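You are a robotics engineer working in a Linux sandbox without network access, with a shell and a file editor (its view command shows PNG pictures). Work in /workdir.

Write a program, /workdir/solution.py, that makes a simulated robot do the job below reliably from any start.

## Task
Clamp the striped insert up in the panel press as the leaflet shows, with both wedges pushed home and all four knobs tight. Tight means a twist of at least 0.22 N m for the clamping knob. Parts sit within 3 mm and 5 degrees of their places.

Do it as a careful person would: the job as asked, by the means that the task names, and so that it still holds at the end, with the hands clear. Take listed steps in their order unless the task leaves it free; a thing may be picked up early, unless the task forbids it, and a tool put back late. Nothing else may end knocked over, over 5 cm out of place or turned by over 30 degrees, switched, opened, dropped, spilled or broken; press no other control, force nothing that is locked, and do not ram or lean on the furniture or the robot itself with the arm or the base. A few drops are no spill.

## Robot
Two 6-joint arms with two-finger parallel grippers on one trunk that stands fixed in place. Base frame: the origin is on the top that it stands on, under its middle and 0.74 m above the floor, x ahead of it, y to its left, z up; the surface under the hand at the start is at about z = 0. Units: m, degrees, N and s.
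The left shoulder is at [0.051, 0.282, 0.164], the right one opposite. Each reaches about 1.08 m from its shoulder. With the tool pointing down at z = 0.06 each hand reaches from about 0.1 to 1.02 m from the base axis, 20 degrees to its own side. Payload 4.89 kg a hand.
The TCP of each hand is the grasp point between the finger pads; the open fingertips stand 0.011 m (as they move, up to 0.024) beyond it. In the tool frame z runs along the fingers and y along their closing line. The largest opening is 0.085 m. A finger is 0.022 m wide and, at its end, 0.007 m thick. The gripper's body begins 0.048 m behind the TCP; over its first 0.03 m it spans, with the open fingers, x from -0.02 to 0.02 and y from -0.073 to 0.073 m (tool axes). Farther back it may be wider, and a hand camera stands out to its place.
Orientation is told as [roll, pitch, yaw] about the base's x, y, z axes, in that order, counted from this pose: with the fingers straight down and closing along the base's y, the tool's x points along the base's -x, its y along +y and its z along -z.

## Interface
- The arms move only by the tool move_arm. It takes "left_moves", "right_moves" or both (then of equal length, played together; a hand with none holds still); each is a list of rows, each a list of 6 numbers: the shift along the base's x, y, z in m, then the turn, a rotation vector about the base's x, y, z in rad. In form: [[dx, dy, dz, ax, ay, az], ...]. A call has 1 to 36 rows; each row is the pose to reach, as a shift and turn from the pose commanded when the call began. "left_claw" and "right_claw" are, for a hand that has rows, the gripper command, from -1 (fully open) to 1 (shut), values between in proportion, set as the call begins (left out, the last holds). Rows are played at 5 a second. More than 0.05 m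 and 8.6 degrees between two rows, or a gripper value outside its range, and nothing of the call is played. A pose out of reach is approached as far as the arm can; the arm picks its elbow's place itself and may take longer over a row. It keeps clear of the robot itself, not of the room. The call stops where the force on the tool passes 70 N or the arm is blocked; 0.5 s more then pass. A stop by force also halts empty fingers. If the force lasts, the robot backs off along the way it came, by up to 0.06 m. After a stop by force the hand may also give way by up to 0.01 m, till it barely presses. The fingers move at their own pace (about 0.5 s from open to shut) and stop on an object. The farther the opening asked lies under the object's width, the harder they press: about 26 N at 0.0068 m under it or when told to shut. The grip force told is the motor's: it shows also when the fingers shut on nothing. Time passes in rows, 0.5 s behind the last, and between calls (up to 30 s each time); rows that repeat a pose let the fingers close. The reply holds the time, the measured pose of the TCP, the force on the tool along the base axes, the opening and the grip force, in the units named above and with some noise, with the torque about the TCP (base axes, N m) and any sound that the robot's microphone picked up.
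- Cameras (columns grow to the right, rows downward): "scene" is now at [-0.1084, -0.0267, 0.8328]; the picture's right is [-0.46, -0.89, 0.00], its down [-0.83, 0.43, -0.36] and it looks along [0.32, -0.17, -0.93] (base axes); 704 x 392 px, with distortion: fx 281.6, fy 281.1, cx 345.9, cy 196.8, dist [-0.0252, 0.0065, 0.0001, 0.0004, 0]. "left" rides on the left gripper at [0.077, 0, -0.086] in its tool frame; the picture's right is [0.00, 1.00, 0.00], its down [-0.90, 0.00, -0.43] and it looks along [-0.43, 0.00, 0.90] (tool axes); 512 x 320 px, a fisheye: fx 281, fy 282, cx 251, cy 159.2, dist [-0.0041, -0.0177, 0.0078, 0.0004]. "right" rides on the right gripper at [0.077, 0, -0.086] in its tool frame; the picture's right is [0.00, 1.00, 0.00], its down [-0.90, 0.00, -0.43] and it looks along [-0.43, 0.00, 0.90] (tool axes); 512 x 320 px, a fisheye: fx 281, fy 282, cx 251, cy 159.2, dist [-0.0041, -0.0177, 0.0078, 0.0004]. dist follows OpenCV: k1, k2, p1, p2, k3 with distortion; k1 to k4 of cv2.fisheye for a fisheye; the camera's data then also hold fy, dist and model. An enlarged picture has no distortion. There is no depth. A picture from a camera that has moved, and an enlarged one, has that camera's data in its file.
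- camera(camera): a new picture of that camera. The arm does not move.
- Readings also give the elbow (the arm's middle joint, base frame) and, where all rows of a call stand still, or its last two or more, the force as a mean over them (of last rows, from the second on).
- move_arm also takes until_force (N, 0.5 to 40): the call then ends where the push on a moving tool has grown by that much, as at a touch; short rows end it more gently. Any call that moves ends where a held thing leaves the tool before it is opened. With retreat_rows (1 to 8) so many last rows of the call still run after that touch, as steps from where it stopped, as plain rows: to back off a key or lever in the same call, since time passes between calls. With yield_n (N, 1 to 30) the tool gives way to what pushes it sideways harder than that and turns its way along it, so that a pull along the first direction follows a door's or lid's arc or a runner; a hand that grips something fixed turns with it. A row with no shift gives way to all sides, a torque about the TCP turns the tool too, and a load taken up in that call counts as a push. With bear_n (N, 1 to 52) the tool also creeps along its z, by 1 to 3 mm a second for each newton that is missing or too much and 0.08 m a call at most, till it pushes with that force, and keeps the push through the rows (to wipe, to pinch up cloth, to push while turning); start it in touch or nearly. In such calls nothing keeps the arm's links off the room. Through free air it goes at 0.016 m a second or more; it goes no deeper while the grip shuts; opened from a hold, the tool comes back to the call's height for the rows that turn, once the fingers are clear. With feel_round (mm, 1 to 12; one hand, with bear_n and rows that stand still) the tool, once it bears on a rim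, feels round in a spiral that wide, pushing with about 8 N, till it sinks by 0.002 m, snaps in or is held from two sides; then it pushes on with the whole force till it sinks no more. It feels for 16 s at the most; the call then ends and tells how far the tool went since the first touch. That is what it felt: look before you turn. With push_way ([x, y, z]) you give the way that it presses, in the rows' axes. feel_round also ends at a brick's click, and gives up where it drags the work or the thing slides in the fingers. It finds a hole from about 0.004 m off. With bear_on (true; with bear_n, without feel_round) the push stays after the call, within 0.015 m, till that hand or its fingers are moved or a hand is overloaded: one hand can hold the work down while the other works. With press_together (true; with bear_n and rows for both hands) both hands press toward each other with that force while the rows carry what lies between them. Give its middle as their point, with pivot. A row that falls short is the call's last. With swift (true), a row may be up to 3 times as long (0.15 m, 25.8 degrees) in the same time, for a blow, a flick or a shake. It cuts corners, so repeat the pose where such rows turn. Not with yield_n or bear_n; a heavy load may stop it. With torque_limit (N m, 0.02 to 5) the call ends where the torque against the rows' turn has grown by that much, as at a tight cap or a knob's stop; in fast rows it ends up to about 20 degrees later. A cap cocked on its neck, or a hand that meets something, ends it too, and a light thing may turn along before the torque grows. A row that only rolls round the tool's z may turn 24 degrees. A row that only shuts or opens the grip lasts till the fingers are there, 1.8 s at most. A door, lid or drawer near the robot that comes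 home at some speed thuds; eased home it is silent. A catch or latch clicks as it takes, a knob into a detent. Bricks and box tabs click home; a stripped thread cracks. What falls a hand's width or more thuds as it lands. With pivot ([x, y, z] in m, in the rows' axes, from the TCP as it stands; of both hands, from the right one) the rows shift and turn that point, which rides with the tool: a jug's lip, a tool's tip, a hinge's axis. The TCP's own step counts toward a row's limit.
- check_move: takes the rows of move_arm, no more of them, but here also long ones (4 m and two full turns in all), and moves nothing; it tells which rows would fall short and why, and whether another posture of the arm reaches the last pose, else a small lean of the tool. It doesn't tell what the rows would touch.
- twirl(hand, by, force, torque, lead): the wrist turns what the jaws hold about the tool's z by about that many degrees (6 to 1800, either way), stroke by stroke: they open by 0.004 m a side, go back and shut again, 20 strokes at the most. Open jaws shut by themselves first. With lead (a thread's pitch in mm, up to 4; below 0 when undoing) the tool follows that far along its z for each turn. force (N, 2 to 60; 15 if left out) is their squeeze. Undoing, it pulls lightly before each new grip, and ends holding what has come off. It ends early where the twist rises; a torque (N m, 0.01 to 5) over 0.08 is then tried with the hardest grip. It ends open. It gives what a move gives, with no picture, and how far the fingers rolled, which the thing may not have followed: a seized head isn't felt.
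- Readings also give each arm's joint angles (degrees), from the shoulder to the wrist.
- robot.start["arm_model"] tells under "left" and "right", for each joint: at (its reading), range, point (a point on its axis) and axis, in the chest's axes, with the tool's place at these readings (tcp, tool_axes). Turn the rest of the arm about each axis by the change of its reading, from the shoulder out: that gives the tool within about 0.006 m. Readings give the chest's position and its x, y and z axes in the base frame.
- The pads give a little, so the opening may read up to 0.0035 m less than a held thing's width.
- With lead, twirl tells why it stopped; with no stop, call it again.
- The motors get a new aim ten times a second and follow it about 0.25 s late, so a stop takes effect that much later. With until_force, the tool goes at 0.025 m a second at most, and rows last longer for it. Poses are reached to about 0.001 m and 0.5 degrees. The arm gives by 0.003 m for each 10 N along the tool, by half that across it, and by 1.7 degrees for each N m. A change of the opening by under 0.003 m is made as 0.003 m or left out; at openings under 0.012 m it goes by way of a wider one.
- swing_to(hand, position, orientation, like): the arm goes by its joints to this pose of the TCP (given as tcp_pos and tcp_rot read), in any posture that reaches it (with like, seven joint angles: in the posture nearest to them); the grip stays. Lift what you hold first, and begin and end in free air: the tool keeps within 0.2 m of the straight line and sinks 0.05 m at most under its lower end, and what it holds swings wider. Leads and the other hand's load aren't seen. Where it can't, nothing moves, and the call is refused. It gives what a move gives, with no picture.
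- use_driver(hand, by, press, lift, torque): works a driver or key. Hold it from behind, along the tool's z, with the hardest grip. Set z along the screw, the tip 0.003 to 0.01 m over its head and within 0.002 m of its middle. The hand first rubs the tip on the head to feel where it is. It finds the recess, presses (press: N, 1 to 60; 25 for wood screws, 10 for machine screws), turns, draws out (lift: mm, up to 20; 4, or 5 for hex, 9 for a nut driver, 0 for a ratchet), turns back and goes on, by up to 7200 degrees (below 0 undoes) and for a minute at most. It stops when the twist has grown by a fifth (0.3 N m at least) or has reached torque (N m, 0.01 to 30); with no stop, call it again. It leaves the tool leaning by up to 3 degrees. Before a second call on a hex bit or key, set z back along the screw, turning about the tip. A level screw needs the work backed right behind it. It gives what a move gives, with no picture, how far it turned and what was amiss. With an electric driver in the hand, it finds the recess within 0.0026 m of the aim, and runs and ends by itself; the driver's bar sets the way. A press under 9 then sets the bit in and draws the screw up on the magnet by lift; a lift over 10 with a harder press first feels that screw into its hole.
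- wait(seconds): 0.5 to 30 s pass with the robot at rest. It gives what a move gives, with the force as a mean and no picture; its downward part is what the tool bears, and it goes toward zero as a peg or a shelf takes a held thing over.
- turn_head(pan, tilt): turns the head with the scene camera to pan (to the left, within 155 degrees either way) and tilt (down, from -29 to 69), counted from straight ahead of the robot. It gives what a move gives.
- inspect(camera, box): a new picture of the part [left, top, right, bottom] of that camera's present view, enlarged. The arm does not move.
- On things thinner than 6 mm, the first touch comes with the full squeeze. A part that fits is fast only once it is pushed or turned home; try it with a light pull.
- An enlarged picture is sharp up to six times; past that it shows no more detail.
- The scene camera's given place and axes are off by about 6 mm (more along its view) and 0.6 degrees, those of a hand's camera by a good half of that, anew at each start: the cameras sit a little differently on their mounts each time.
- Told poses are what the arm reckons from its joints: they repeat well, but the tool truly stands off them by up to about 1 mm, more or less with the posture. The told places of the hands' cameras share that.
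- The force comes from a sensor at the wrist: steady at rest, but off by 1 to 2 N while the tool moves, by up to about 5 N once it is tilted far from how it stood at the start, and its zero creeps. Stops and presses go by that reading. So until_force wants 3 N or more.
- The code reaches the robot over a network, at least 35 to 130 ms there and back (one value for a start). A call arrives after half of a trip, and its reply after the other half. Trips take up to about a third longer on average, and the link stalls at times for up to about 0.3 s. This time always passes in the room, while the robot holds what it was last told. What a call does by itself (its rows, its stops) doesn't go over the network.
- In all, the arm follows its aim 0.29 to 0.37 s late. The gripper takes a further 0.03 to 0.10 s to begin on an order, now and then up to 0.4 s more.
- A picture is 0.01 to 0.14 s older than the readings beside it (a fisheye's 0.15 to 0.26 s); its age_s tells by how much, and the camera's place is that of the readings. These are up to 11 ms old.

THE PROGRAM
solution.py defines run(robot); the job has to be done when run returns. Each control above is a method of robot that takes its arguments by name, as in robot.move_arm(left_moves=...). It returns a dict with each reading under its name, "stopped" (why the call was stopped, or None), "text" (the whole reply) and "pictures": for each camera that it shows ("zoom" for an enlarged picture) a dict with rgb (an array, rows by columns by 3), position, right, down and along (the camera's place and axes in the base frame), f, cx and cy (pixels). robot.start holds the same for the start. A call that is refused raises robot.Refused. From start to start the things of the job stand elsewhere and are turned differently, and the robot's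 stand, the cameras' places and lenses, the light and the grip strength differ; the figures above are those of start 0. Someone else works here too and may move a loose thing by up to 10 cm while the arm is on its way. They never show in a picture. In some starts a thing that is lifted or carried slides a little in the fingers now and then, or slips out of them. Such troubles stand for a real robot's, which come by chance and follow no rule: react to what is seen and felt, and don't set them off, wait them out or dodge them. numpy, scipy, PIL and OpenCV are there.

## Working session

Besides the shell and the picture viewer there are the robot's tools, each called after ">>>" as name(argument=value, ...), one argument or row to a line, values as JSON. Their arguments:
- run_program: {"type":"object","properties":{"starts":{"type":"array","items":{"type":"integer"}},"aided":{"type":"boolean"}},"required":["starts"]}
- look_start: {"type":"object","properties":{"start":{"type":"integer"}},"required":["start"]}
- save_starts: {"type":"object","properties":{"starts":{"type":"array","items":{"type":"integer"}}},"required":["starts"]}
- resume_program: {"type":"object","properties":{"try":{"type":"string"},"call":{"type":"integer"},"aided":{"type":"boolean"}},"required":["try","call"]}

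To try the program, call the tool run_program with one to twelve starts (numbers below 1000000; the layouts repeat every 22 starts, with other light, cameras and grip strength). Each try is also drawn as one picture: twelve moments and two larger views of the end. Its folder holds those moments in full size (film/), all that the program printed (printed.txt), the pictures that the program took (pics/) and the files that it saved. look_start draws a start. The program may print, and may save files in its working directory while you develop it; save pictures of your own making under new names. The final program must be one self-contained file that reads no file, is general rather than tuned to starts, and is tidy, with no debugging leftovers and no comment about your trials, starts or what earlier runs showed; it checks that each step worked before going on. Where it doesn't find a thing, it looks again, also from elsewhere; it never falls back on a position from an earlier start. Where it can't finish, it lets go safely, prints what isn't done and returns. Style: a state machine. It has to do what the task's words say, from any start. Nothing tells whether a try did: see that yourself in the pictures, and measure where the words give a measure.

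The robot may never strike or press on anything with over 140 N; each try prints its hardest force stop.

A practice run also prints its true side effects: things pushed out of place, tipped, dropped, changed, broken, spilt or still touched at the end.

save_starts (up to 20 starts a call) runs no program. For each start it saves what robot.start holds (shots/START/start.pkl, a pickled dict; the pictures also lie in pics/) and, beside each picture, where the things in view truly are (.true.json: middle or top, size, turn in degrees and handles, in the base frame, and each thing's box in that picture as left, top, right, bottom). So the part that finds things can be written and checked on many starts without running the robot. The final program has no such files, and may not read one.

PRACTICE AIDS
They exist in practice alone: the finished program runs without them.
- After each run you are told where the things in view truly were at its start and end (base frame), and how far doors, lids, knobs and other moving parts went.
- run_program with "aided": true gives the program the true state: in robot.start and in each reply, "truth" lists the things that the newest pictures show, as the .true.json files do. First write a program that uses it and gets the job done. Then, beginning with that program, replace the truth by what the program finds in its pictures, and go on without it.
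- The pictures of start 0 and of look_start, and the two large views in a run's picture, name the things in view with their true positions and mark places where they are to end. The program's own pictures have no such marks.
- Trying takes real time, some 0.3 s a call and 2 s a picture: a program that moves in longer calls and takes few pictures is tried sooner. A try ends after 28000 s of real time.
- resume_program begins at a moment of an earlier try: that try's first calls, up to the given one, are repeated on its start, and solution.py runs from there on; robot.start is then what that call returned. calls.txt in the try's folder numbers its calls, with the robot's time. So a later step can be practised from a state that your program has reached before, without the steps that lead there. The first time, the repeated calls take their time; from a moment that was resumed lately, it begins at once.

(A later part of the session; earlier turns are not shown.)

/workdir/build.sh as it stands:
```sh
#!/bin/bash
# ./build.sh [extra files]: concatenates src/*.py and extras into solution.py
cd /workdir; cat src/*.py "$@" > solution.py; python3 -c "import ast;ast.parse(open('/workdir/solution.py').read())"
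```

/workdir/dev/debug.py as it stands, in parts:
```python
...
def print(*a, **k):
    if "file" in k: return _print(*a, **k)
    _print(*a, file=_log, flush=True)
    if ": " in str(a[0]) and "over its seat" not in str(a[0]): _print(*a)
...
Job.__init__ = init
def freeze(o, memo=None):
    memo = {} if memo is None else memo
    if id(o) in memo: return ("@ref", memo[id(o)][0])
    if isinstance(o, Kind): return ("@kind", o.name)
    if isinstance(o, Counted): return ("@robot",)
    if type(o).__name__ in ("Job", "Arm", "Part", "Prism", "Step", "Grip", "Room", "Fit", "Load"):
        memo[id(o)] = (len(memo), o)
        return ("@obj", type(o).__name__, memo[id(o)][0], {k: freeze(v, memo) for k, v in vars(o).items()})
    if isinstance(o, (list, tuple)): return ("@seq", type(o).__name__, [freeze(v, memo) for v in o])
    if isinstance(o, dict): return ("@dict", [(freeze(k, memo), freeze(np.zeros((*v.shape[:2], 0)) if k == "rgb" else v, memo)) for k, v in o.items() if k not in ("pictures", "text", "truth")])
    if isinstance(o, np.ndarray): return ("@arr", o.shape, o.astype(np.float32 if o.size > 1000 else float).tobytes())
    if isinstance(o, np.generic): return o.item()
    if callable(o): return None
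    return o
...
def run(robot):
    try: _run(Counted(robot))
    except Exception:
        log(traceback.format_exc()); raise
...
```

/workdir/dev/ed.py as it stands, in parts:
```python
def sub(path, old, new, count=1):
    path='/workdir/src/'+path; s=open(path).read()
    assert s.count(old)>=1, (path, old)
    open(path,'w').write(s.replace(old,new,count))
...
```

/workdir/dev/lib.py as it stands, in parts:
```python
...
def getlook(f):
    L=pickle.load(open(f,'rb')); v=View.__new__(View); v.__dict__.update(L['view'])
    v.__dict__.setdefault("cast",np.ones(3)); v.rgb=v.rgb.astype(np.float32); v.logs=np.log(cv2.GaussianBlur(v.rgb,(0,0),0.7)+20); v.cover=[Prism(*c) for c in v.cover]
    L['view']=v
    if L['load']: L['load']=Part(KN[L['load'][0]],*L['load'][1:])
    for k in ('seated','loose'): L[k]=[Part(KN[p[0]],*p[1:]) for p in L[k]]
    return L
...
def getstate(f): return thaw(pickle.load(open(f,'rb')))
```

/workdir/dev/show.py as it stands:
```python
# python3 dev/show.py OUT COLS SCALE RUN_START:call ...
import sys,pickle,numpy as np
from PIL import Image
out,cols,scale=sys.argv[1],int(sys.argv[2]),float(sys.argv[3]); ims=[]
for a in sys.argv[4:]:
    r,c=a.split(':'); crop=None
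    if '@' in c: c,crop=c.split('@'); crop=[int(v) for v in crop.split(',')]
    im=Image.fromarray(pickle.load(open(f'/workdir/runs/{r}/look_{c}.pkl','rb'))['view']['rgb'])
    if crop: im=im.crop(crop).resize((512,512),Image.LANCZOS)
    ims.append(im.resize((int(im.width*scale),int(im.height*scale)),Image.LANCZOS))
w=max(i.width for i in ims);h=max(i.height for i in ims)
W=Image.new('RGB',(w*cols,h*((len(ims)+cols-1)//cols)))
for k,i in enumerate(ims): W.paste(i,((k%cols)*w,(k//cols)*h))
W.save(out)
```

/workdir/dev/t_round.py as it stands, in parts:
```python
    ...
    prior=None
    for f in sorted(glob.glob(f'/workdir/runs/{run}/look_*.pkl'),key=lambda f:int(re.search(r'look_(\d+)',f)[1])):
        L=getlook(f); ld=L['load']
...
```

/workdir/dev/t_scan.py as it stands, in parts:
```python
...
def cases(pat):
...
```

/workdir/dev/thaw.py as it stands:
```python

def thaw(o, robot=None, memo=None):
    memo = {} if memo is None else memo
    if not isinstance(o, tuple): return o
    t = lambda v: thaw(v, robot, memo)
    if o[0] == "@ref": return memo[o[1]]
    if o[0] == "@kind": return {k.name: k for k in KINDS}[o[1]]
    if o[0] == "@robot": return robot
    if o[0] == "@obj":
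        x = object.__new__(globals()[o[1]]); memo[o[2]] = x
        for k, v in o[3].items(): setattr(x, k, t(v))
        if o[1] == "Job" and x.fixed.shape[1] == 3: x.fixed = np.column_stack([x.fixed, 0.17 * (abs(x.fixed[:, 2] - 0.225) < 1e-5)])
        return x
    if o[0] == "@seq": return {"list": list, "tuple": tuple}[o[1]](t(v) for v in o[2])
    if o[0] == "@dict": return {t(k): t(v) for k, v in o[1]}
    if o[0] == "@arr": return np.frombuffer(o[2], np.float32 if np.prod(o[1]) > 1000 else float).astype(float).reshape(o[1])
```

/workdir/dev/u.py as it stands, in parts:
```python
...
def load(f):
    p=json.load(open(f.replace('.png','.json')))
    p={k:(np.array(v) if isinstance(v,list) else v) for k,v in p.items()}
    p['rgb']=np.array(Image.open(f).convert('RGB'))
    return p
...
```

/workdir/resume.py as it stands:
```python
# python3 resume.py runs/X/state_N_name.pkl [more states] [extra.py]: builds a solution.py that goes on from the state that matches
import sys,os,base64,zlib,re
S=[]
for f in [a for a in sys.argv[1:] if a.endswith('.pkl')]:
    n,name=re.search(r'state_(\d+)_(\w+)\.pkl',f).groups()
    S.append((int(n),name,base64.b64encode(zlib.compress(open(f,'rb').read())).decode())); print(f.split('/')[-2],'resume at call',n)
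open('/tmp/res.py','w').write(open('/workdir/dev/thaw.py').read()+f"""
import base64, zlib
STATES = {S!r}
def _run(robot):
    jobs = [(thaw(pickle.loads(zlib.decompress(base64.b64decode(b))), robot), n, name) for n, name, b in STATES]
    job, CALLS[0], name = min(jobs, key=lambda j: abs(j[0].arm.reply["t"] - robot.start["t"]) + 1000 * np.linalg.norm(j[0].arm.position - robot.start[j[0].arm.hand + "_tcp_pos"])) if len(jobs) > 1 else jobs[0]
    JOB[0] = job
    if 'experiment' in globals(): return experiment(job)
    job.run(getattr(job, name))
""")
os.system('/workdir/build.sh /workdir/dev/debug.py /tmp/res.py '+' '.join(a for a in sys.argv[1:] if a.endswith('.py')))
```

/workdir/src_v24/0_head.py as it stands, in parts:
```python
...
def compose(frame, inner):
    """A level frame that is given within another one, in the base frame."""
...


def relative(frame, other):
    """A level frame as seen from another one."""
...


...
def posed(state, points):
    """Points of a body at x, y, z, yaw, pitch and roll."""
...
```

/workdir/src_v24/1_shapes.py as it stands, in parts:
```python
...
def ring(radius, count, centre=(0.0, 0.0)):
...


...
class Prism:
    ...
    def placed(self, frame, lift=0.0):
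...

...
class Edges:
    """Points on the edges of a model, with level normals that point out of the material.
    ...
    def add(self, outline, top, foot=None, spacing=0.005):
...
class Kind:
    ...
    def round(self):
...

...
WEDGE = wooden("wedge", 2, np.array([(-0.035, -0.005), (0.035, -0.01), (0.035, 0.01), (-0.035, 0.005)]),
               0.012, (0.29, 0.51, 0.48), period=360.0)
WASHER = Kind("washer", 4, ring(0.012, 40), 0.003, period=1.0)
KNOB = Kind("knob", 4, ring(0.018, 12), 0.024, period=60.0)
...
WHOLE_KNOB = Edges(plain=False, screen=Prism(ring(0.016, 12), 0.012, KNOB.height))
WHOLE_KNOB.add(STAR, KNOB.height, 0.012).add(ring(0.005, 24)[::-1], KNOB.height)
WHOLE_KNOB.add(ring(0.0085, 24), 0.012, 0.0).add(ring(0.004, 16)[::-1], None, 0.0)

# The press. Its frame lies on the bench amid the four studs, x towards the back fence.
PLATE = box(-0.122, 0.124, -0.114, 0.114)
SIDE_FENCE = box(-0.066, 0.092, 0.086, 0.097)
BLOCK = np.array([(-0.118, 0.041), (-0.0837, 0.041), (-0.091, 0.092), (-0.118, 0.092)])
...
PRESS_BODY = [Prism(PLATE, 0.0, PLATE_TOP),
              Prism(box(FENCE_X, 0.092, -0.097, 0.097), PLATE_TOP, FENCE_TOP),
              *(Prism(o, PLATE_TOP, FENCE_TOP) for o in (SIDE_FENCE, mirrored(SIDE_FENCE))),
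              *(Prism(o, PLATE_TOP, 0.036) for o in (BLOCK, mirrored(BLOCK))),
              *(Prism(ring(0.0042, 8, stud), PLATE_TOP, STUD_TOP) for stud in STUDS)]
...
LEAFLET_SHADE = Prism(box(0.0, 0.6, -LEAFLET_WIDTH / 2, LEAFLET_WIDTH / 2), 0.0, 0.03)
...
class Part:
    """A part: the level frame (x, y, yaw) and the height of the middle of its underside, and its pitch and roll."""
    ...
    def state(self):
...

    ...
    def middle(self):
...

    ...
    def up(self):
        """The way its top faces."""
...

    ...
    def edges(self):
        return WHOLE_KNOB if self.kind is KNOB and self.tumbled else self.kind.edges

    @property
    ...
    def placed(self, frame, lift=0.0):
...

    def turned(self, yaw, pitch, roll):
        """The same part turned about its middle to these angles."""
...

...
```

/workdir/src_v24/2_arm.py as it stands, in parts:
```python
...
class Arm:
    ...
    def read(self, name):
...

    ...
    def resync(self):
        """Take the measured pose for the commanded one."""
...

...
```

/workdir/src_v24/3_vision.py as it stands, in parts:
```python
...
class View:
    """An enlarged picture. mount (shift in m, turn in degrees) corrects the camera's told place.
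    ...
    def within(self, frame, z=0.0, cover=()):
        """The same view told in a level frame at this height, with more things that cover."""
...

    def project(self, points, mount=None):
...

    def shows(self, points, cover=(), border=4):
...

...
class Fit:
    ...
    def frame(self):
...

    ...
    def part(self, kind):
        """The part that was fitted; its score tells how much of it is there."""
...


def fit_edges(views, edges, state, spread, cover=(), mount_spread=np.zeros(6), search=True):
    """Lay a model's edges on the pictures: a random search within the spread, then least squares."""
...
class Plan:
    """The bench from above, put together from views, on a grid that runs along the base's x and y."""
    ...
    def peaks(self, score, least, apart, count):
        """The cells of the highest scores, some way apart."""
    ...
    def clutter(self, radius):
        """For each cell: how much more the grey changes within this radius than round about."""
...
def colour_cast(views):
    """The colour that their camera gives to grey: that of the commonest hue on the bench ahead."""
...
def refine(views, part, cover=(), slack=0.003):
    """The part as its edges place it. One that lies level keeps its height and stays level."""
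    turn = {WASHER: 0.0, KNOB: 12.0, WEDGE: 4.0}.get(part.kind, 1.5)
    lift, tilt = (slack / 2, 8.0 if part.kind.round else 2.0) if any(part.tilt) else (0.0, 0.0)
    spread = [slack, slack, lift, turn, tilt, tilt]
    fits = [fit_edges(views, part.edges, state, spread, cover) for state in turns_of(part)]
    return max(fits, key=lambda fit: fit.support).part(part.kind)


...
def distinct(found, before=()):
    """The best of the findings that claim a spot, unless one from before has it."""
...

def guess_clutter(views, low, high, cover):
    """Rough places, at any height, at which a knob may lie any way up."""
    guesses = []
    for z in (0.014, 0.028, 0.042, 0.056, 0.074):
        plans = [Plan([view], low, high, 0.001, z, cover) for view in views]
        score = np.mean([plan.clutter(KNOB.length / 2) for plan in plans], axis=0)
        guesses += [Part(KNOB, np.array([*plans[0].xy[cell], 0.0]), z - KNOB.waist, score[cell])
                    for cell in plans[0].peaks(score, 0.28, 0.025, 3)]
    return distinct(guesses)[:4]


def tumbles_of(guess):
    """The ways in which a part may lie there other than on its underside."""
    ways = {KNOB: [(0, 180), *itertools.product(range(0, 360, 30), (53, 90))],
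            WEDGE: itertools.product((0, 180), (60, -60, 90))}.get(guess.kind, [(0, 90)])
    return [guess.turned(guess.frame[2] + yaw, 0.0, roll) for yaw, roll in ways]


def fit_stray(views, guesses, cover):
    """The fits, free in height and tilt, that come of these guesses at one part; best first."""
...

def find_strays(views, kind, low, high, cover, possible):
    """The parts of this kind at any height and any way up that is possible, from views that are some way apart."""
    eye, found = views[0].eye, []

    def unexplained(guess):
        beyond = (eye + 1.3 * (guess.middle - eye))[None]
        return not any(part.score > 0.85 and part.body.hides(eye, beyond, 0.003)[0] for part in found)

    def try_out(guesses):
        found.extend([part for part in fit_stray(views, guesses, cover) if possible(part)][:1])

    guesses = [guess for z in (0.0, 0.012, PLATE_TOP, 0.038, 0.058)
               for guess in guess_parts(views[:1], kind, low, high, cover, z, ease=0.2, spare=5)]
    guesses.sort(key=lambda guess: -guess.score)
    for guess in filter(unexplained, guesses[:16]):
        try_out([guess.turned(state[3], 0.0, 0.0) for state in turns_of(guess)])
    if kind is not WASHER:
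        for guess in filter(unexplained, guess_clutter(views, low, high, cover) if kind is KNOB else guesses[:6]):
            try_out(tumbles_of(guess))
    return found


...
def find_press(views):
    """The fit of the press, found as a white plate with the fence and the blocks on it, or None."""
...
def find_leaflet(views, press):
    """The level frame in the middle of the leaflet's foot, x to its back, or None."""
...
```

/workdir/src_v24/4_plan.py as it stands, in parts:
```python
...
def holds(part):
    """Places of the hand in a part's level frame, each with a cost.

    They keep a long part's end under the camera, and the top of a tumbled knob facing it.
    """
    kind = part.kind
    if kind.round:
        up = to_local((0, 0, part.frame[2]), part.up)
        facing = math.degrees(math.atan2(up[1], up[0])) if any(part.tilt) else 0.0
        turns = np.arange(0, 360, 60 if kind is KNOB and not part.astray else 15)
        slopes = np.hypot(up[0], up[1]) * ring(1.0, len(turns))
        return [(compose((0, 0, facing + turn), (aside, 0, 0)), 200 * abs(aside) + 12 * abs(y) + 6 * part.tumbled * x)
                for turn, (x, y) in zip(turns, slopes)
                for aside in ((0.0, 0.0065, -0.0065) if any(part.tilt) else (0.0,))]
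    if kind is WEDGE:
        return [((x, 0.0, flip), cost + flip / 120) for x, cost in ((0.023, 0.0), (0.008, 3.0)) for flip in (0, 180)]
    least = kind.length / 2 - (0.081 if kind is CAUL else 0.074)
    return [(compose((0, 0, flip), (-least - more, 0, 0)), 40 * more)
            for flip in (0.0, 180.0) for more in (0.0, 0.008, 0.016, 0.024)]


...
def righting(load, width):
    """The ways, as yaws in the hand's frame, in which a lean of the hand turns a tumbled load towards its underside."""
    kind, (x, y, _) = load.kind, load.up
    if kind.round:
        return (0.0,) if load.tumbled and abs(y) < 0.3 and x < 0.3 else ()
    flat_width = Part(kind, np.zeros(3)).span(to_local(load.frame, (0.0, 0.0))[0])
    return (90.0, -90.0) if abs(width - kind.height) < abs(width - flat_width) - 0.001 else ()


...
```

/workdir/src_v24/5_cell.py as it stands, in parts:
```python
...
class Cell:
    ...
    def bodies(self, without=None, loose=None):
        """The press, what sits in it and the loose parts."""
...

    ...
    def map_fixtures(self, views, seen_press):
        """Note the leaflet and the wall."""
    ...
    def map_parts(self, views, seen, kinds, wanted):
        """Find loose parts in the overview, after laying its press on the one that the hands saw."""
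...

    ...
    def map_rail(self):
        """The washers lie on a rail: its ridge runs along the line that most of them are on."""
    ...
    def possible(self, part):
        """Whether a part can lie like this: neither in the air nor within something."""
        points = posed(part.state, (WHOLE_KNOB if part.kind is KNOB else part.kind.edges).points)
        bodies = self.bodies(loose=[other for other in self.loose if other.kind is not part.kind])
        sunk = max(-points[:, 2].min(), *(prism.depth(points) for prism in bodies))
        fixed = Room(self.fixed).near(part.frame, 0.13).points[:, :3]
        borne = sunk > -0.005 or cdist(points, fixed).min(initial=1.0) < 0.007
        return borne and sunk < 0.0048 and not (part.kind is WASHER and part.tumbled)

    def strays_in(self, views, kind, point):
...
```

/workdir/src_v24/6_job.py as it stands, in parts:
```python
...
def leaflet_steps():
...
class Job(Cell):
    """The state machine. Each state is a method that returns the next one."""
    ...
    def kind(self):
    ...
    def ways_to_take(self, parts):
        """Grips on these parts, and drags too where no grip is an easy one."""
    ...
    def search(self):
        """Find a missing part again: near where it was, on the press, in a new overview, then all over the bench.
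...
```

```bash
cd /workdir && cat > /tmp/c242.py <<'E'
exec(open('/workdir/dev/lib.py').read())
D='/workdir/runs/041_start242/pics/'
M=pickle.load(open('/tmp/m242.pkl','rb')); CAST=[np.array([90.6,102.4,111.4]),np.array([90.7,95.1,100.1])]
def V(c,k): return View(load(D+f'{c:03d}_zoom.png'),M[k],cast=CAST[k])
S=[View(load(D+f'{c:03d}_zoom.png')) for c in (7,8,9,10)]; cast=colour_cast(S)
for v in S: v.cast=cast
f=find_press(S); S=[v.within(np.zeros(3),f.state[2]) for v in S]
press=np.array([.3037,-.07,0.])
lf=compose(press,relative(f.frame,find_leaflet(S,f.frame)))
cover=[p.placed(press) for p in PRESS_BODY]+[s.home.placed(press).body for s in leaflet_steps()[:10]]+[LEAFLET_SHADE.placed(lf)]
SETS=[((517,520,523),0),((660,663,666),1),((669,672,675),1),((808,811,814),1)]
P=np.array([.486,-.098,.011])
E
cat > /tmp/t5.py <<'E'
exec(open('/tmp/c242.py').read())
print(lf)
W=Edges(plain=False).add(ring(0.012,40),.003,0.0).add(ring(0.00425,16)[::-1],.003).add(ring(0.00425,16)[::-1],None,0.0)
tiles=[]
for cs,k in SETS:
    vs=[V(c,k) for c in cs]
    for cov in (cover,cover[:-1]):
      for z in (.012,.018):
        plans=[Plan([v],P[:2]-.1,P[:2]+.1,.001,z,cov) for v in vs]
        sc=np.mean([p.clutter(.012) for p in plans],0)
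        print(cs[0],len(cov),z,[(np.round(plans[0].xy[c]-P[:2],3).tolist(),round(float(sc[c]),2)) for c in plans[0].peaks(sc,.1,.025,3)])
    g=Part(WASHER,np.array([*P[:2]+.001,0]),.0105)
    fits=[]
    for yaw,roll in [*itertools.product(range(0,360,30),(62,)),*itertools.product(range(0,180,30),(90,))]:
        t=g.turned(yaw,0,roll); fits.append(fit_edges(vs,W,t.state,[.003,.003,.006,12,10,12],cover[:-1]))
    fits.sort(key=lambda f:-f.support)
    for ft in fits[:3]:
        p=ft.part(WASHER); print('   ',round(ft.support,2),round(ft.ends,2),ft.count,np.round(p.middle,4),np.round(p.up,2))
    for v in vs:
        u=v.project(P[None])[0]; r=int(.03*v.focus/np.linalg.norm(v.eye-P)); k=200/(2*r)
        t=cv2.resize(cv2.getRectSubPix(v.rgb,(2*r,2*r),tuple(map(float,u))),(200,200),interpolation=cv2.INTER_CUBIC).clip(0,255).astype(np.uint8)
        for a in (v.project(posed(fits[0].state,W.points))-u)*k+99.5: cv2.circle(t,(int(a[0]+.5),int(a[1]+.5)),0,(0,255,0),-1)
        tiles.append(t)
Image.fromarray(np.vstack([np.hstack(tiles[i:i+6]) for i in range(0,len(tiles),6)])).save('/tmp/a.png')
E
python3 /tmp/t5.py
```

```text
[ 0.5029 -0.071  -0.0606]
517 21 0.012 [([0.001, 0.001], 0.55), ([0.006, 0.062], 0.32), ([0.007, 0.037], 0.29)]
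517 21 0.018 [([-0.001, 0.002], 0.51), ([0.004, 0.063], 0.35), ([0.004, 0.038], 0.34)]
517 20 0.012 [([0.003, 0.002], 0.43), ([0.009, 0.063], 0.35), ([0.011, 0.038], 0.32)]
517 20 0.018 [([0.0, 0.002], 0.44), ([0.005, 0.064], 0.36), ([0.007, 0.039], 0.32)]
    0.84 0.88 217 [ 0.4853 -0.098   0.0108] [-0.46  0.89  0.05]
    0.84 0.88 217 [ 0.4853 -0.0979  0.011 ] [-0.47  0.88  0.04]
    0.81 0.84 217 [ 0.4854 -0.0979  0.0111] [ 0.48 -0.88 -0.02]
660 21 0.012 [([0.002, -0.004], 0.67), ([0.01, 0.081], 0.18), ([-0.05, -0.011], 0.16)]
660 21 0.018 [([0.002, -0.005], 0.67), ([0.009, 0.081], 0.21), ([-0.049, -0.013], 0.18)]
660 20 0.012 [([0.004, -0.003], 0.61), ([0.019, -0.049], 0.32), ([0.017, -0.082], 0.32)]
660 20 0.018 [([0.004, -0.004], 0.62), ([0.017, -0.082], 0.32), ([0.019, -0.049], 0.31)]
    0.86 0.79 225 [ 0.4859 -0.0974  0.011 ] [ 0.49 -0.87 -0.03]
    0.86 0.75 225 [ 0.4859 -0.0974  0.0109] [ 0.49 -0.87 -0.02]
    0.86 0.79 225 [ 0.4859 -0.0974  0.0109] [ 0.49 -0.87 -0.02]
669 21 0.012 [([0.002, 0.001], 0.53), ([-0.066, -0.1], 0.42), ([0.009, -0.078], 0.13)]
669 21 0.018 [([0.002, -0.004], 0.55), ([-0.062, -0.1], 0.42), ([0.009, -0.078], 0.16)]
669 20 0.012 [([0.004, 0.002], 0.43), ([-0.066, -0.1], 0.42), ([0.021, -0.064], 0.33)]
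669 20 0.018 [([0.003, -0.006], 0.45), ([-0.062, -0.1], 0.42), ([0.019, -0.068], 0.33)]
    0.82 0.83 183 [ 0.497  -0.0933  0.0234] [ 1.   -0.    0.07]
    0.8 0.81 171 [ 0.4861 -0.0985  0.0116] [ 0.53 -0.84  0.05]
    0.8 0.81 160 [ 0.4862 -0.0986  0.0116] [ 0.55 -0.83  0.1 ]
808 21 0.012 [([0.002, -0.004], 0.67), ([0.01, 0.081], 0.17), ([-0.05, -0.011], 0.17)]
808 21 0.018 [([0.002, -0.004], 0.67), ([0.01, 0.081], 0.19), ([-0.049, -0.012], 0.19)]
808 20 0.012 [([0.004, -0.003], 0.61), ([0.019, -0.049], 0.32), ([0.018, -0.082], 0.32)]
808 20 0.018 [([0.004, -0.004], 0.61), ([0.018, -0.082], 0.34), ([0.019, -0.049], 0.31)]
    0.88 0.82 224 [ 0.4862 -0.0972  0.0112] [-0.49  0.87  0.02]
    0.88 0.82 224 [ 0.4862 -0.0972  0.0112] [ 0.5  -0.87 -0.01]
    0.87 0.82 224 [ 0.4862 -0.0972  0.0112] [ 0.5  -0.87 -0.  ]
```

View /tmp/a.png

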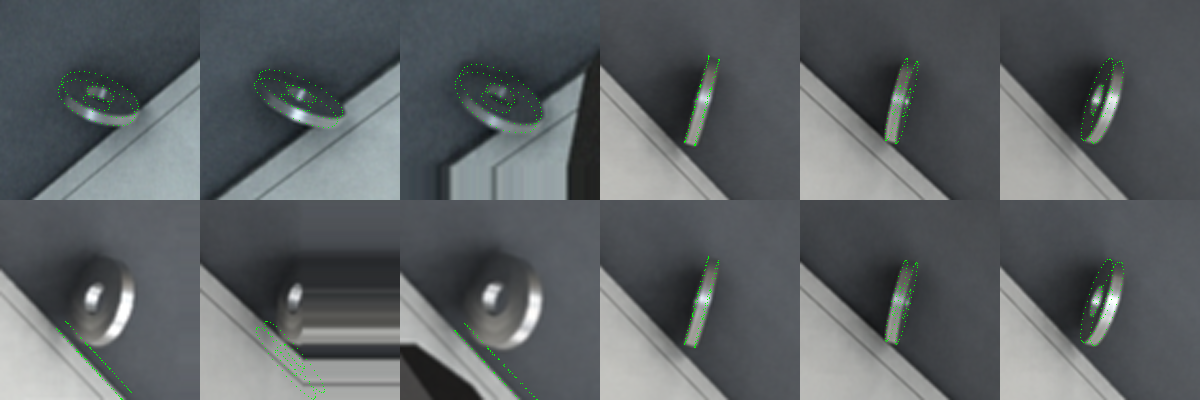

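```bash
cd /workdir && cat > /tmp/e.py <<'E'
from ed import *
S,V,P,C='1_shapes.py','3_vision.py','4_plan.py','5_cell.py'
sub(S,'''WHOLE_KNOB.add(ring(0.0085, 24), 0.012, 0.0).add(ring(0.004, 16)[::-1], None, 0.0)
''','''WHOLE_KNOB.add(ring(0.0085, 24), 0.012, 0.0).add(ring(0.004, 16)[::-1], None, 0.0)
WHOLE_WASHER = Edges(plain=False).add(WASHER.outline, WASHER.height, 0.0)
WHOLE_WASHER.add(ring(0.00425, 16)[::-1], WASHER.height).add(ring(0.00425, 16)[::-1], None, 0.0)
WHOLE = {KNOB: WHOLE_KNOB, WASHER: WHOLE_WASHER}
''')
sub(S,'''        return WHOLE_KNOB if self.kind is KNOB and self.tumbled else self.kind.edges
''','''        return WHOLE[self.kind] if self.kind.round and self.tumbled else self.kind.edges
''')
sub(V,'''    turn = {WASHER: 0.0, KNOB: 12.0, WEDGE: 4.0}.get(part.kind, 1.5)
''','''    turn = {WASHER: 6.0 * part.tumbled, KNOB: 12.0, WEDGE: 4.0}.get(part.kind, 1.5)
''')
sub(V,'''def guess_clutter(views, low, high, cover):
    """Rough places, at any height, at which a knob may lie any way up."""
''','''def guess_clutter(views, kind, low, high, cover):
    """Rough places, at any height, at which a knob or a washer may lie any way up."""
''')
sub(V,'''plan.clutter(KNOB.length / 2)''','''plan.clutter(kind.length / 2)''')
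sub(V,'''        guesses += [Part(KNOB, np.array([*plans[0].xy[cell], 0.0]), z - KNOB.waist, score[cell])
                    for cell in plans[0].peaks(score, 0.28, 0.025, 3)]
    return distinct(guesses)[:4]
''','''        guesses += [Part(kind, np.array([*plans[0].xy[cell], 0.0]), z - kind.waist, score[cell])
                    for cell in plans[0].peaks(score, 0.28, 0.025, kind.count + 1)]
    return distinct(guesses)
''')
sub(V,'''            WEDGE: itertools.product((0, 180), (60, -60, 90))}''','''            WASHER: [*itertools.product(range(0, 360, 30), (62,)), *itertools.product(range(0, 180, 30), (90,))],
            WEDGE: itertools.product((0, 180), (60, -60, 90))}''')
sub(V,'''def find_strays(views''','''def edge_on(part, views):
    """Whether this is a washer of which only the rim shows, as any two lines might."""
    sights = [view.eye - part.middle for view in views if view.shows(part.middle[None])[0]]
    return part.kind is WASHER and all(abs(sight @ part.up) < 0.25 * np.linalg.norm(sight) for sight in sights)


def find_strays(views''')
sub(V,'''        found.extend([part for part in fit_stray(views, guesses, cover) if possible(part)][:1])
''','''        parts = fit_stray(views, guesses, cover)
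        found.extend([part for part in parts if possible(part) and not edge_on(part, views)][:1])
''')
sub(V,'''    if kind is not WASHER:
        for guess in filter(unexplained, guess_clutter(views, low, high, cover) if kind is KNOB else guesses[:6]):
            try_out(tumbles_of(guess))
''','''    rest = filter(unexplained, guess_clutter(views, kind, low, high, cover) if kind.round else guesses[:6])
    for guess in itertools.islice(rest, 4 if kind.round else None):
        try_out(tumbles_of(guess))
''')
sub(P,'''        return (0.0,) if load.tumbled and abs(y) < 0.3 and x < 0.3 else ()
''','''        upright = kind is WASHER and abs(x) > 0.94
        return (0.0,) if load.tumbled and abs(y) < 0.3 and (x < 0.3 or upright) else ()
''')
sub(P,'''the top of a tumbled knob facing it.''','''the top of a tumbled knob or washer facing it.''')
sub(C,'''(WHOLE_KNOB if part.kind is KNOB else part.kind.edges).points)''','''WHOLE.get(part.kind, part.edges).points)''')
sub(C,'''        borne = sunk > -0.005 or cdist(points, fixed).min(initial=1.0) < 0.007
        return borne and sunk < 0.0048 and not (part.kind is WASHER and part.tumbled)
''','''        on_rim = part.kind is WASHER and part.tumbled
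        borne = sunk > -0.005 or (not on_rim and cdist(points, fixed).min(initial=1.0) < 0.007)
        return borne and sunk < (0.003 if on_rim else 0.0048)
''')
E
PYTHONPATH=dev:$PYTHONPATH python3 /tmp/e.py && ./build.sh && python3 dev/lint.py
cat > /tmp/mk242.py <<'E'
exec(open('/tmp/c242.py').read())
class R: start=pickle.load(open('/workdir/shots/242/start.pkl','rb'))
job=Job(R()); job.press=press; job.scene_press=f; job.surveyed=True
for a,m,c,p in zip(job.arms,M,CAST,([.3036,-.0704,.0866],[.3038,-.0698,.006])): a.mount,a.cast,a.press,a.parked=m,c,np.array(p),True
job.map_fixtures(S,f.frame)
S0=[View(load(D+f'{c:03d}_zoom.png'),cast=cast) for c in (7,8,9,10)]
job.map_parts(S0,f,[WASHER,KNOB],job.wanted); job.map_rail(); job.loose=[p for p in job.loose if p.kind is KNOB]
keep=[s for s in job.steps if s.home.kind is KNOB or (s.home.kind is WASHER and s.home.frame[0]<0 and s.home.frame[1]<0)]
job.seated=[s.home for s in job.steps if s not in keep]; job.steps=keep
E
cat > /tmp/t6.py <<'E'
exec(open('/tmp/mk242.py').read())
print([np.round(p.frame,3) for p in job.loose])
for cs,k in SETS:
    t=time.time();F=job.strays_in([V(c,k) for c in cs],WASHER,P[:2]+[-.03,.02])
    print(cs,round(time.time()-t),[(np.round(p.middle,4),np.round(p.up,2),round(p.score,2)) for p in F])
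    if F: last=F[0]
job.loose.append(last)
W=job.ways_to_take([last])
print(len(W))
for w in sorted(W,key=lambda w:w.cost)[:8]: print(round(w.cost,2),np.round(w.pose,3),w.opening,w.shift)
E
python3 /tmp/t6.py; sed -n '70,100p' dev/debug.py | cut -c1-220; cat dev/thaw.py | cut -c1-200
```

```text
2298 lines; long: []
[array([  0.07 ,   0.14 , -17.506]), array([  0.395,   0.28 , -11.483]), array([ 0.291,  0.299, -2.97 ]), array([ 0.071,  0.205, -3.848])]
(517, 520, 523) 18 [(array([ 0.4853, -0.0979,  0.0111]), array([-0.48,  0.88,  0.02]), np.float64(0.84))]
(660, 663, 666) 21 []
(669, 672, 675) 17 [(array([ 0.486 , -0.0989,  0.0127]), array([ 0.5 , -0.86, -0.04]), np.float64(0.82))]
(808, 811, 814) 20 []
31
-1.38 [  0.483  -0.093   0.034 120.343] 0.033 None
2.35 [  0.484  -0.093   0.034 105.343] 0.03 None
4.46 [ 0.486 -0.099  0.034 90.343] 0.03 None
5.75 [ 0.486 -0.092  0.034 90.343] 0.03 None
5.81 [ 0.486 -0.105  0.034 90.343] 0.03 None
8.93 [ 0.484 -0.105  0.034 75.343] 0.03 None
10.44 [  0.483  -0.093   0.034 -59.657] 0.033 None
11.73 [ 0.483 -0.105  0.034 60.343] 0.03 None
    if callable(o): return None
    return o
def _wrap(name):
    f = getattr(Job, name)
    def g(self):
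        log("==", name, self.steps[0].home.kind.name if self.steps else "", "call", CALLS[0], "t", round(self.arm.reply["t"]), "cpu", round(time.process_time()))
        with open(f"state_{CALLS[0]}_{name}.pkl", "wb") as fh: pickle.dump(freeze(self), fh)
        return f(self)
    g.__name__ = name
    setattr(Job, name, g)
for _n, _f in list(vars(Job).items()):
    if hasattr(_f, '__code__') and _f.__code__.co_argcount == 1 and _n not in ("run", "note_placed", "set_down", "leave_knob"): _wrap(_n)
_run = run
def run(robot):
    try: _run(Counted(robot))
    except Exception:
        log(traceback.format_exc()); raise
_wind = Job.wind
def wind(self, *a):
    t = _wind(self, *a); log("   wound", round(t)); return t
Job.wind = wind

def thaw(o, robot=None, memo=None):
    memo = {} if memo is None else memo
    if not isinstance(o, tuple): return o
    t = lambda v: thaw(v, robot, memo)
    if o[0] == "@ref": return memo[o[1]]
    if o[0] == "@kind": return {k.name: k for k in KINDS}[o[1]]
    if o[0] == "@robot": return robot
    if o[0] == "@obj":
        x = object.__new__(globals()[o[1]]); memo[o[2]] = x
        for k, v in o[3].items(): setattr(x, k, t(v))
        if o[1] == "Job" and x.fixed.shape[1] == 3: x.fixed = np.column_stack([x.fixed, 0.17 * (abs(x.fixed[:, 2] - 0.225) < 1e-5)])
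        return x
    if o[0] == "@seq": return {"list": list, "tuple": tuple}[o[1]](t(v) for v in o[2])
    if o[0] == "@dict": return {t(k): t(v) for k, v in o[1]}
    if o[0] == "@arr": return np.frombuffer(o[2], np.float32 if np.prod(o[1]) > 1000 else float).astype(float).reshape(o[1])
```

```bash
cd /workdir && sed -i 's/abs(sight @ part.up) < 0.25 \* np/abs(sight @ part.up) < 0.15 * np/' src/3_vision.py && sed -i 's/^        if o\[1\] == "Job" and x.fixed/        if o[1] == "Arm": x.__dict__.setdefault("cast", np.ones(3))\n&/' dev/thaw.py && python3 /tmp/t6.py | head -5; timeout 480 python3 dev/t_scan.py '0[23][189]_start*' washer 2>&1 | cut -c1-230 | tail -30
```

```text
[array([  0.07 ,   0.14 , -17.506]), array([  0.395,   0.28 , -11.483]), array([ 0.291,  0.299, -2.97 ]), array([ 0.071,  0.205, -3.848])]
(517, 520, 523) 19 [(array([ 0.4853, -0.0979,  0.0111]), array([-0.48,  0.88,  0.02]), np.float64(0.84))]
(660, 663, 666) 20 [(array([ 0.4859, -0.0974,  0.011 ]), array([ 0.49, -0.87, -0.03]), np.float64(0.84))]
(669, 672, 675) 17 [(array([ 0.486 , -0.0989,  0.0127]), array([ 0.5 , -0.86, -0.04]), np.float64(0.82))]
(808, 811, 814) 20 [(array([ 0.4862, -0.0972,  0.0113]), array([-0.49,  0.87,  0.01]), np.float64(0.86))]
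36 scans
```

```bash
cd /workdir && (OMP_NUM_THREADS=1 OPENBLAS_NUM_THREADS=1 python3 -u dev/t_scan.py '0[23][189]_start*' 'washer|knob' > /tmp/scan_new.txt 2>&1; echo finished >> /tmp/scan_new.txt) & 
cd /workdir && cat > /tmp/t7.py <<'E'
exec(open('/tmp/mk242.py').read())
src=open('/workdir/dev/debug.py').read()
class Counted: pass
exec(src[src.index('def freeze'):src.index('def _wrap')])
job.robot=Counted()
for a in job.arms: a.robot=job.robot; a.reply={'t':0}
import os; os.makedirs('/tmp/r242',exist_ok=True)
pickle.dump(freeze(job),open('/tmp/r242/state_508_search.pkl','wb'))
E
python3 /tmp/t7.py; cat > /tmp/exp242.py <<'E'

def experiment(job):
    for arm in job.arms:
        arm.reply = job.robot.start; arm.resync()
    job.run(job.search)
E
python3 resume.py /tmp/r242/state_508_search.pkl /tmp/exp242.py; grep -n "cast\|find_strays\|guess_clutter" dev/debug.py | head
```

```text
r242 resume at call 508
```

>>> resume_program(
  try="041_start242",
  call=508,
  aided=false,
)

```text
start 242: the program ran to its end; ended at 2864 s after 583 calls; force stops 0; side effects: none; picture: runs/042_start242/film.png
truly, at the start (base frame, m): maple stave middle [0.202, -0.32, 0.007], turned 131.0 degrees; walnut strip middle [0.189, -0.193, 0.007], turned 175.0 degrees; padauk stave middle [0.317, -0.277, 0.007], turned -87.0 degrees; walnut strip middle [0.419, -0.334, 0.007], turned -99.0 degrees; maple stave middle [0.463, -0.103, 0.007], turned -87.0 degrees; pressure bar middle [0.511, -0.419, 0.006], turned 119.0 degrees; wedge middle [0.592, 0.216, 0.006], turned -72.0 degrees; caul middle [0.293, 0.101, 0.01], turned -92.0 degrees; wedge middle [0.473, 0.252, 0.006], turned -91.0 degrees; caul middle [0.333, 0.156, 0.01], turned -85.0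 degrees; thick washer middle [0.21, 0.208, 0.013], turned -90.0 degrees; thick washer middle [0.259, 0.21, 0.013], turned -87.0 degrees; thick washer middle [0.33, 0.208, 0.013], turned -90.0 degrees; thick washer middle [0.373, 0.209, 0.013], turned -94.0 degrees; clamping knob middle [0.291, 0.299, 0.012], turned -126.0 degrees; clamping knob middle [0.071, 0.141, 0.012], turned 101.0 degrees
truly, at the end (base frame, m): maple stave middle [0.365, -0.07, 0.031], turned 90.0 degrees; walnut strip middle [0.341, -0.07, 0.031], turned 90.0 degrees; padauk stave middle [0.317, -0.07, 0.031], turned -90.0 degrees; walnut strip middle [0.293, -0.071, 0.031], turned -90.0 degrees; maple stave middle [0.269, -0.07, 0.031], turned -90.0 degrees; pressure bar middle [0.242, -0.07, 0.03], turned 90.0 degrees; wedge middle [0.225, -0.004, 0.03], turned 94.0 degrees; caul middle [0.304, -0.13, 0.048], turned -90.0 degrees; wedge middle [0.225, -0.136, 0.03], turned -94.0 degrees; caul middle [0.304, -0.01, 0.048], turned -90.0 degrees; thick washer middle [0.408, -0.13, 0.06], turned -90.0 degrees; thick washer middle [0.486, -0.098, 0.011], turned 30.0 degrees; thick washer middle [0.2, -0.01, 0.06], turned -95.0 degrees; thick washer middle [0.408, -0.01, 0.06], turned -109.0 degrees; clamping knob middle [0.291, 0.299, 0.012], turned -126.0 degrees; clamping knob middle [0.071, 0.141, 0.012], turned 101.0 degrees
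approach: the washer isn't where it was seen
approach: the washer isn't where it was seen
approach: no hand can get at a washer
pick: the fingers met something beside the washer
approach: no hand can get at a washer
approach: the washer isn't where it was seen
approach: no hand can get at a washer
approach: no hand can get at a washer
approach: the washer isn't where it was seen
approach: the washer isn't where it was seen
Not done: not in place: 1 x washer, 4 x knob; knobs not tight: 4
```

```bash
cd /workdir && grep -v "   fit\|inspect\|^   # [0-9]* [lr] " runs/042_start242/log.txt | cut -c1-260 | head -50; echo; cut -c1-250 /tmp/scan_new.txt | head -30; sed -n '100,140p' dev/debug.py | cut -c1-200
```

```text
== search washer call 508 t 884 cpu 1
== approach washer call 555 t 1029 cpu 100
approach: the washer isn't where it was seen
== recover washer call 558 t 1045 cpu 101
== search washer call 560 t 1047 cpu 101
== approach washer call 569 t 1053 cpu 115
approach: the washer isn't where it was seen
== recover washer call 572 t 1073 cpu 115
== search washer call 574 t 1075 cpu 115
== approach washer call 699 t 1495 cpu 411
approach: no hand can get at a washer
== recover washer call 699 t 1495 cpu 425
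== search washer call 701 t 1527 cpu 425
== approach washer call 710 t 1533 cpu 452
== close_in washer call 713 t 1564 cpu 452
== pick washer call 715 t 1566 cpu 452
pick: the fingers met something beside the washer
== recover washer call 716 t 1569 cpu 452
== search washer call 718 t 1572 cpu 452
== approach washer call 727 t 1579 cpu 480
approach: no hand can get at a washer
== recover washer call 727 t 1579 cpu 487
== search washer call 729 t 1611 cpu 487
== approach washer call 783 t 1764 cpu 617
approach: the washer isn't where it was seen
== recover washer call 786 t 1795 cpu 617
== search washer call 788 t 1797 cpu 617
== approach washer call 913 t 2227 cpu 929
approach: no hand can get at a washer
== recover washer call 913 t 2227 cpu 945
== search washer call 915 t 2259 cpu 945
== approach washer call 942 t 2334 cpu 1028
approach: no hand can get at a washer
== recover washer call 942 t 2334 cpu 1034
== search washer call 944 t 2366 cpu 1034
== approach washer call 998 t 2518 cpu 1165
approach: the washer isn't where it was seen
== recover washer call 1001 t 2550 cpu 1165
== search washer call 1003 t 2552 cpu 1165
== approach washer call 1084 t 2813 cpu 1386
approach: the washer isn't where it was seen
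== give_up washer call 1087 t 2848 cpu 1399
== finish washer call 1089 t 2850 cpu 1399
== report washer call 1091 t 2864 cpu 1399
Not done: not in place: 1 x washer, 4 x knob; knobs not tight: 4

41 scans
028_start0:422 washer 24s ok tilt 9 -> [0. 0.] s1.00 e1.7
028_start0:440 washer 17s ok tilt 9 -> [0. 0.] s0.99 e1.8
028_start0:458 washer 23s ok tilt 9 -> [0. 0.] s1.00 e1.8
028_start12:357 washer 22s EXTRA [0.333 0.084 0.    0.    0.    0.   ] 1.00 | EXTRA [ 0.234  0.045  0.011  1.161 -8.409 84.163] 0.83
028_start17:412 knob 21s EXTRA [0.487 0.225 0.    1.343 0.    0.   ] 0.95
028_start6:414 washer 25s ok tilt 33 -> [ -1. -33.] s1.00 e1.3
028_start6:486 washer 25s EXTRA [ 0.271  0.216  0.    -0.     0.     0.   ] 1.00 | EXTRA [ 0.21   0.158  0.011 -0.     0.     0.   ] 1.00
028_start6:671 knob 29s EXTRA [  0.603   0.156   0.    -41.07    0.      0.   ] 0.95 | EXTRA [   0.521    0.075    0.025 -179.191    6.206  114.868] 0.79
028_start7:401 washer 24s ok tilt 12 -> [-2. 13.] s1.00 e1.0
028_start7:488 washer 21s ok tilt 9 -> [0. 0.] s0.99 e1.6
028_start7:506 washer 19s ok tilt 9 -> [-4. -7.] s1.00 e0.3
028_start7:524 washer 26s ok tilt 8 -> [-4. -9.] s1.00 e0.9
028_start7:542 washer 24s ok tilt 9 -> [ -5. -10.] s1.00 e0.8
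029_start15:406 washer 20s ok tilt 32 -> [-1. 32.] s1.00 e1.5
029_start5:321 washer 27s EXTRA [  0.522   0.056   0.037   0.39  -18.362 -22.89 ] 0.73
031_start27:433 knob 29s EXTRA [  0.092   0.065   0.    -38.325   0.      0.   ] 0.99 | EXTRA [  0.01    0.012   0.05  154.984  -4.114 128.479] 0.86
finished
```

```bash
cd /workdir && cat > /tmp/t8.py <<'E'
exec(open('/workdir/dev/lib.py').read())
import re
D='/workdir/runs/042_start242/'
looks=sorted(int(re.search(r'look_(\d+)',f)[1]) for f in glob.glob(D+'look_*.pkl'))
tiles=[];cases=[]
for n in (555,569,699,710,727,783,913,942,998,1084):
    job=getstate(D+f'state_{n}_approach.pkl')
    for p in job.at_hand:
        L=[l for l in looks if l<=n][-3:]; cases.append((L,p.state))
        print(n,np.round(p.middle,3),np.round(p.up,2),round(p.score,2))
        for l in L:
            v=getlook(D+f'look_{l}.pkl')['view'];P=p.middle
            u=v.project(P[None])[0]; r=int(.03*v.focus/np.linalg.norm(v.eye-P)); k=150/(2*r)
            t=cv2.resize(cv2.getRectSubPix(v.rgb,(2*r,2*r),tuple(map(float,u))),(150,150),interpolation=cv2.INTER_CUBIC).clip(0,255).astype(np.uint8)
            for a in (v.project(posed(p.state,p.edges.points))-u)*k+74.5: cv2.circle(t,(int(a[0]+.5),int(a[1]+.5)),0,(0,255,0),-1)
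            cv2.putText(t,str(n),(2,14),0,.5,(255,0,0),1);tiles.append(t)
while len(tiles)%9: tiles.append(0*tiles[0])
Image.fromarray(np.vstack([np.hstack(tiles[i:i+9]) for i in range(0,len(tiles),9)])).save('/tmp/a.png')
pickle.dump(cases,open('/tmp/false.pkl','wb'))
E
python3 /tmp/t8.py
```

```text
555 [ 0.41  -0.502  0.017] [-0.01  0.96 -0.29] 0.78
569 [ 0.416 -0.578  0.01 ] [ 0.01 -0.92  0.39] 0.85
699 [0.429 0.017 0.021] [-0.99 -0.    0.13] 0.89
710 [ 0.486 -0.098  0.011] [-0.49  0.87  0.01] 0.8
727 [ 0.397 -0.041  0.033] [ 0.99 -0.   -0.13] 0.89
783 [ 0.342 -0.191  0.012] [0.   0.92 0.4 ] 0.82
913 [0.429 0.015 0.02 ] [ 0.99 -0.   -0.13] 0.95
942 [0.244 0.006 0.051] [-0.03  0.89  0.46] 0.8
998 [ 0.24  -0.191  0.012] [-0.01  0.91  0.41] 0.81
1084 [0.178 0.023 0.029] [ 0.93 -0.    0.36] 1.0
```

View /tmp/a.png

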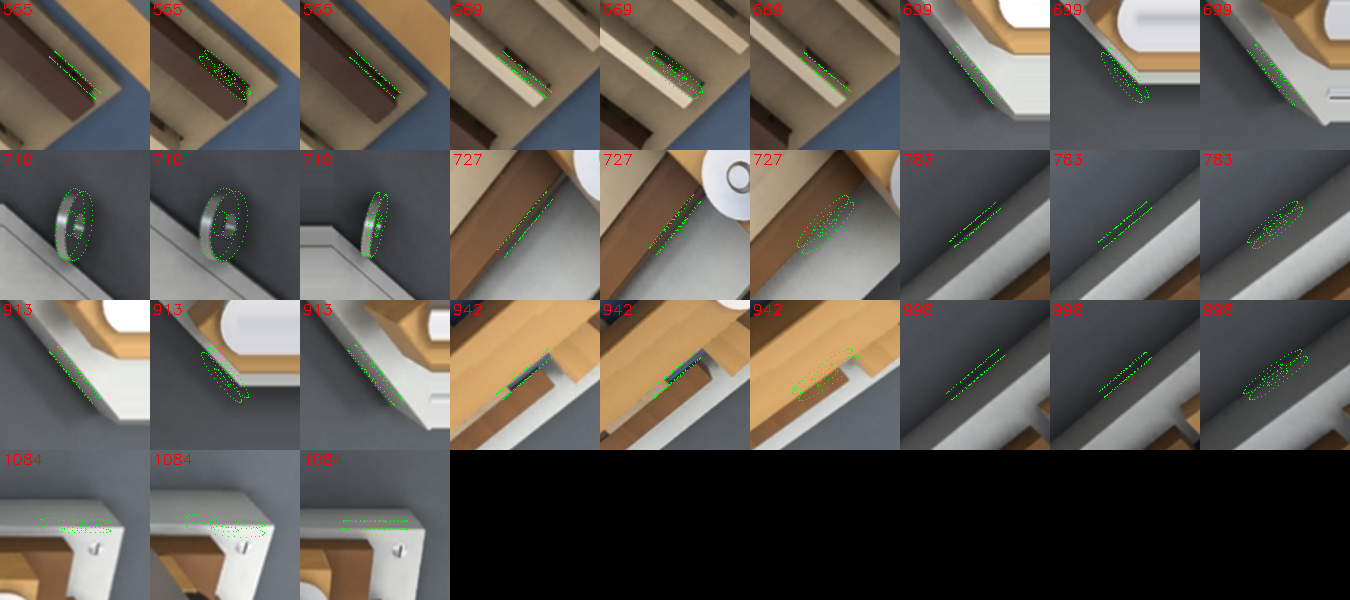

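```bash
cd /workdir && grep -n "# 71[1-8] " runs/042_start242/log.txt | cut -c1-260; cat > /tmp/t9.py <<'E'
exec(open('/tmp/mk242.py').read())
D2='/workdir/runs/042_start242/'
def test(p,vs,cov,tag):
    cos=[abs((v.eye-p.middle)@p.up)/np.linalg.norm(v.eye-p.middle) for v in vs]
    o=[]
    for v,c in zip(vs,cos):
        ft=fit_edges([v],p.edges,p.state,[.0005,.0005,.0005,1,1,1],cov,search=False); o.append((round(float(c),2),round(float(ft.support),2),ft.count))
    print(tag,sorted(o,reverse=True))
cov=job.bodies()+job.shades
for L,st in pickle.load(open('/tmp/false.pkl','rb')):
    test(Part(WASHER,st[[0,1,3]],st[2],tilt=tuple(st[4:])),[getlook(D2+f'look_{l}.pkl')['view'] for l in L],cov,L[-1])
g=Part(WASHER,np.array([.486,-.098,0]),.0095).turned(30,0,90)
for cs,k in SETS:
    vs=[V(c,k) for c in cs]; test(fit_stray(vs,[g],cov)[0],vs,cov,('true',cs[0]))
j=getstate(D2+'state_715_pick.pkl'); print(j.part.middle,j.part.up,j.way.pose,j.way.opening,j.arm.hand)
E
python3 /tmp/t9.py; ls runs/042_start242/look_71*; python3 dev/show.py /tmp/a.png 3 0.8 042_start242:712 042_start242:720 042_start242:723
```

```text
1767:   # 712 r 15 [  0.4815  -0.0932   0.1169 -45.7539] 0.033  err [-0.3  0.1  0. ] [0.0, -0.2] F [-0.7 -0.2  1. ] w 0.0331 g 0.0 
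1768:   # 713 inspect {'camera': 'right', 'box': [186, 94, 314, 209]}
1770:   # 715 r 9 [  0.483   -0.0915   0.0622 -60.3646] 0.028  err [-0.2 -0.  -0.1] [0.0, -0.2] F [-0.7  0.   1. ] w 0.0281 g 0.0 
1772:   # 716 r 8 [  0.483   -0.0915   0.0322 -60.3646]  {'until_force': 6.0} err [-1.   0.4  3.2] [-0.1, -0.2] F [-1.5  0.2  1.3] w 0.0281 g 0.1 stopped in row 8 (right hand): the force on the tool changed by as much as was asked; the commanded pose now lies 
1775:   # 718 r 8 [  0.4827  -0.0913   0.115  -60.3   ]   err [-0.1  0.1  0. ] [0.0, -0.2] F [-0.5  0.   0.7] w 0.0284 g 0.1 
555 [(0.16, 0.73, 66), (0.01, 0.86, 72), (0.01, 0.76, 76)]
569 [(0.18, 0.62, 61), (0.01, 0.97, 75), (0.0, 0.95, 38)]
699 [(0.19, 0.44, 18), (0.04, 0.98, 62), (0.02, 1.0, 71)]
710 [(0.42, 0.79, 72), (0.35, 0.86, 73), (0.16, 0.7, 74)]
727 [(0.22, 0.68, 31), (0.03, 0.98, 63), (0.01, 1.0, 64)]
783 [(0.17, 0.52, 64), (0.01, 1.0, 70), (0.01, 0.95, 74)]
913 [(0.18, 0.56, 16), (0.04, 1.0, 59), (0.02, 1.0, 70)]
942 [(0.18, 0.52, 23), (0.03, 0.89, 63), (0.0, 0.67, 27)]
998 [(0.17, 0.51, 65), (0.02, 0.9, 70), (0.0, 1.0, 38)]
1084 [(0.18, 0.39, 54), (0.09, 0.25, 61), (0.02, 0.69, 59)]
runs/042_start242/look_710.pkl
runs/042_start242/look_713.pklTraceback (most recent call last):
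  File "/tmp/t9.py", line 14, in <module>
    vs=[V(c,k) for c in cs]; test(fit_stray(vs,[g],cov)[0],vs,cov,('true',cs[0]))
                                  ~~~~~~~~~~~~~~~~~~~~~^^^
IndexError: list index out of range
Traceback (most recent call last):
  File "/workdir/dev/show.py", line 8, in <module>
    im=Image.fromarray(pickle.load(open(f'/workdir/runs/{r}/look_{c}.pkl','rb'))['view']['rgb'])
                                   ~~~~^^^^^^^^^^^^^^^^^^^^^^^^^^^^^^^^^^^^^^^^
FileNotFoundError: [Errno 2] No such file or directory: '/workdir/runs/042_start242/look_712.pkl'
```

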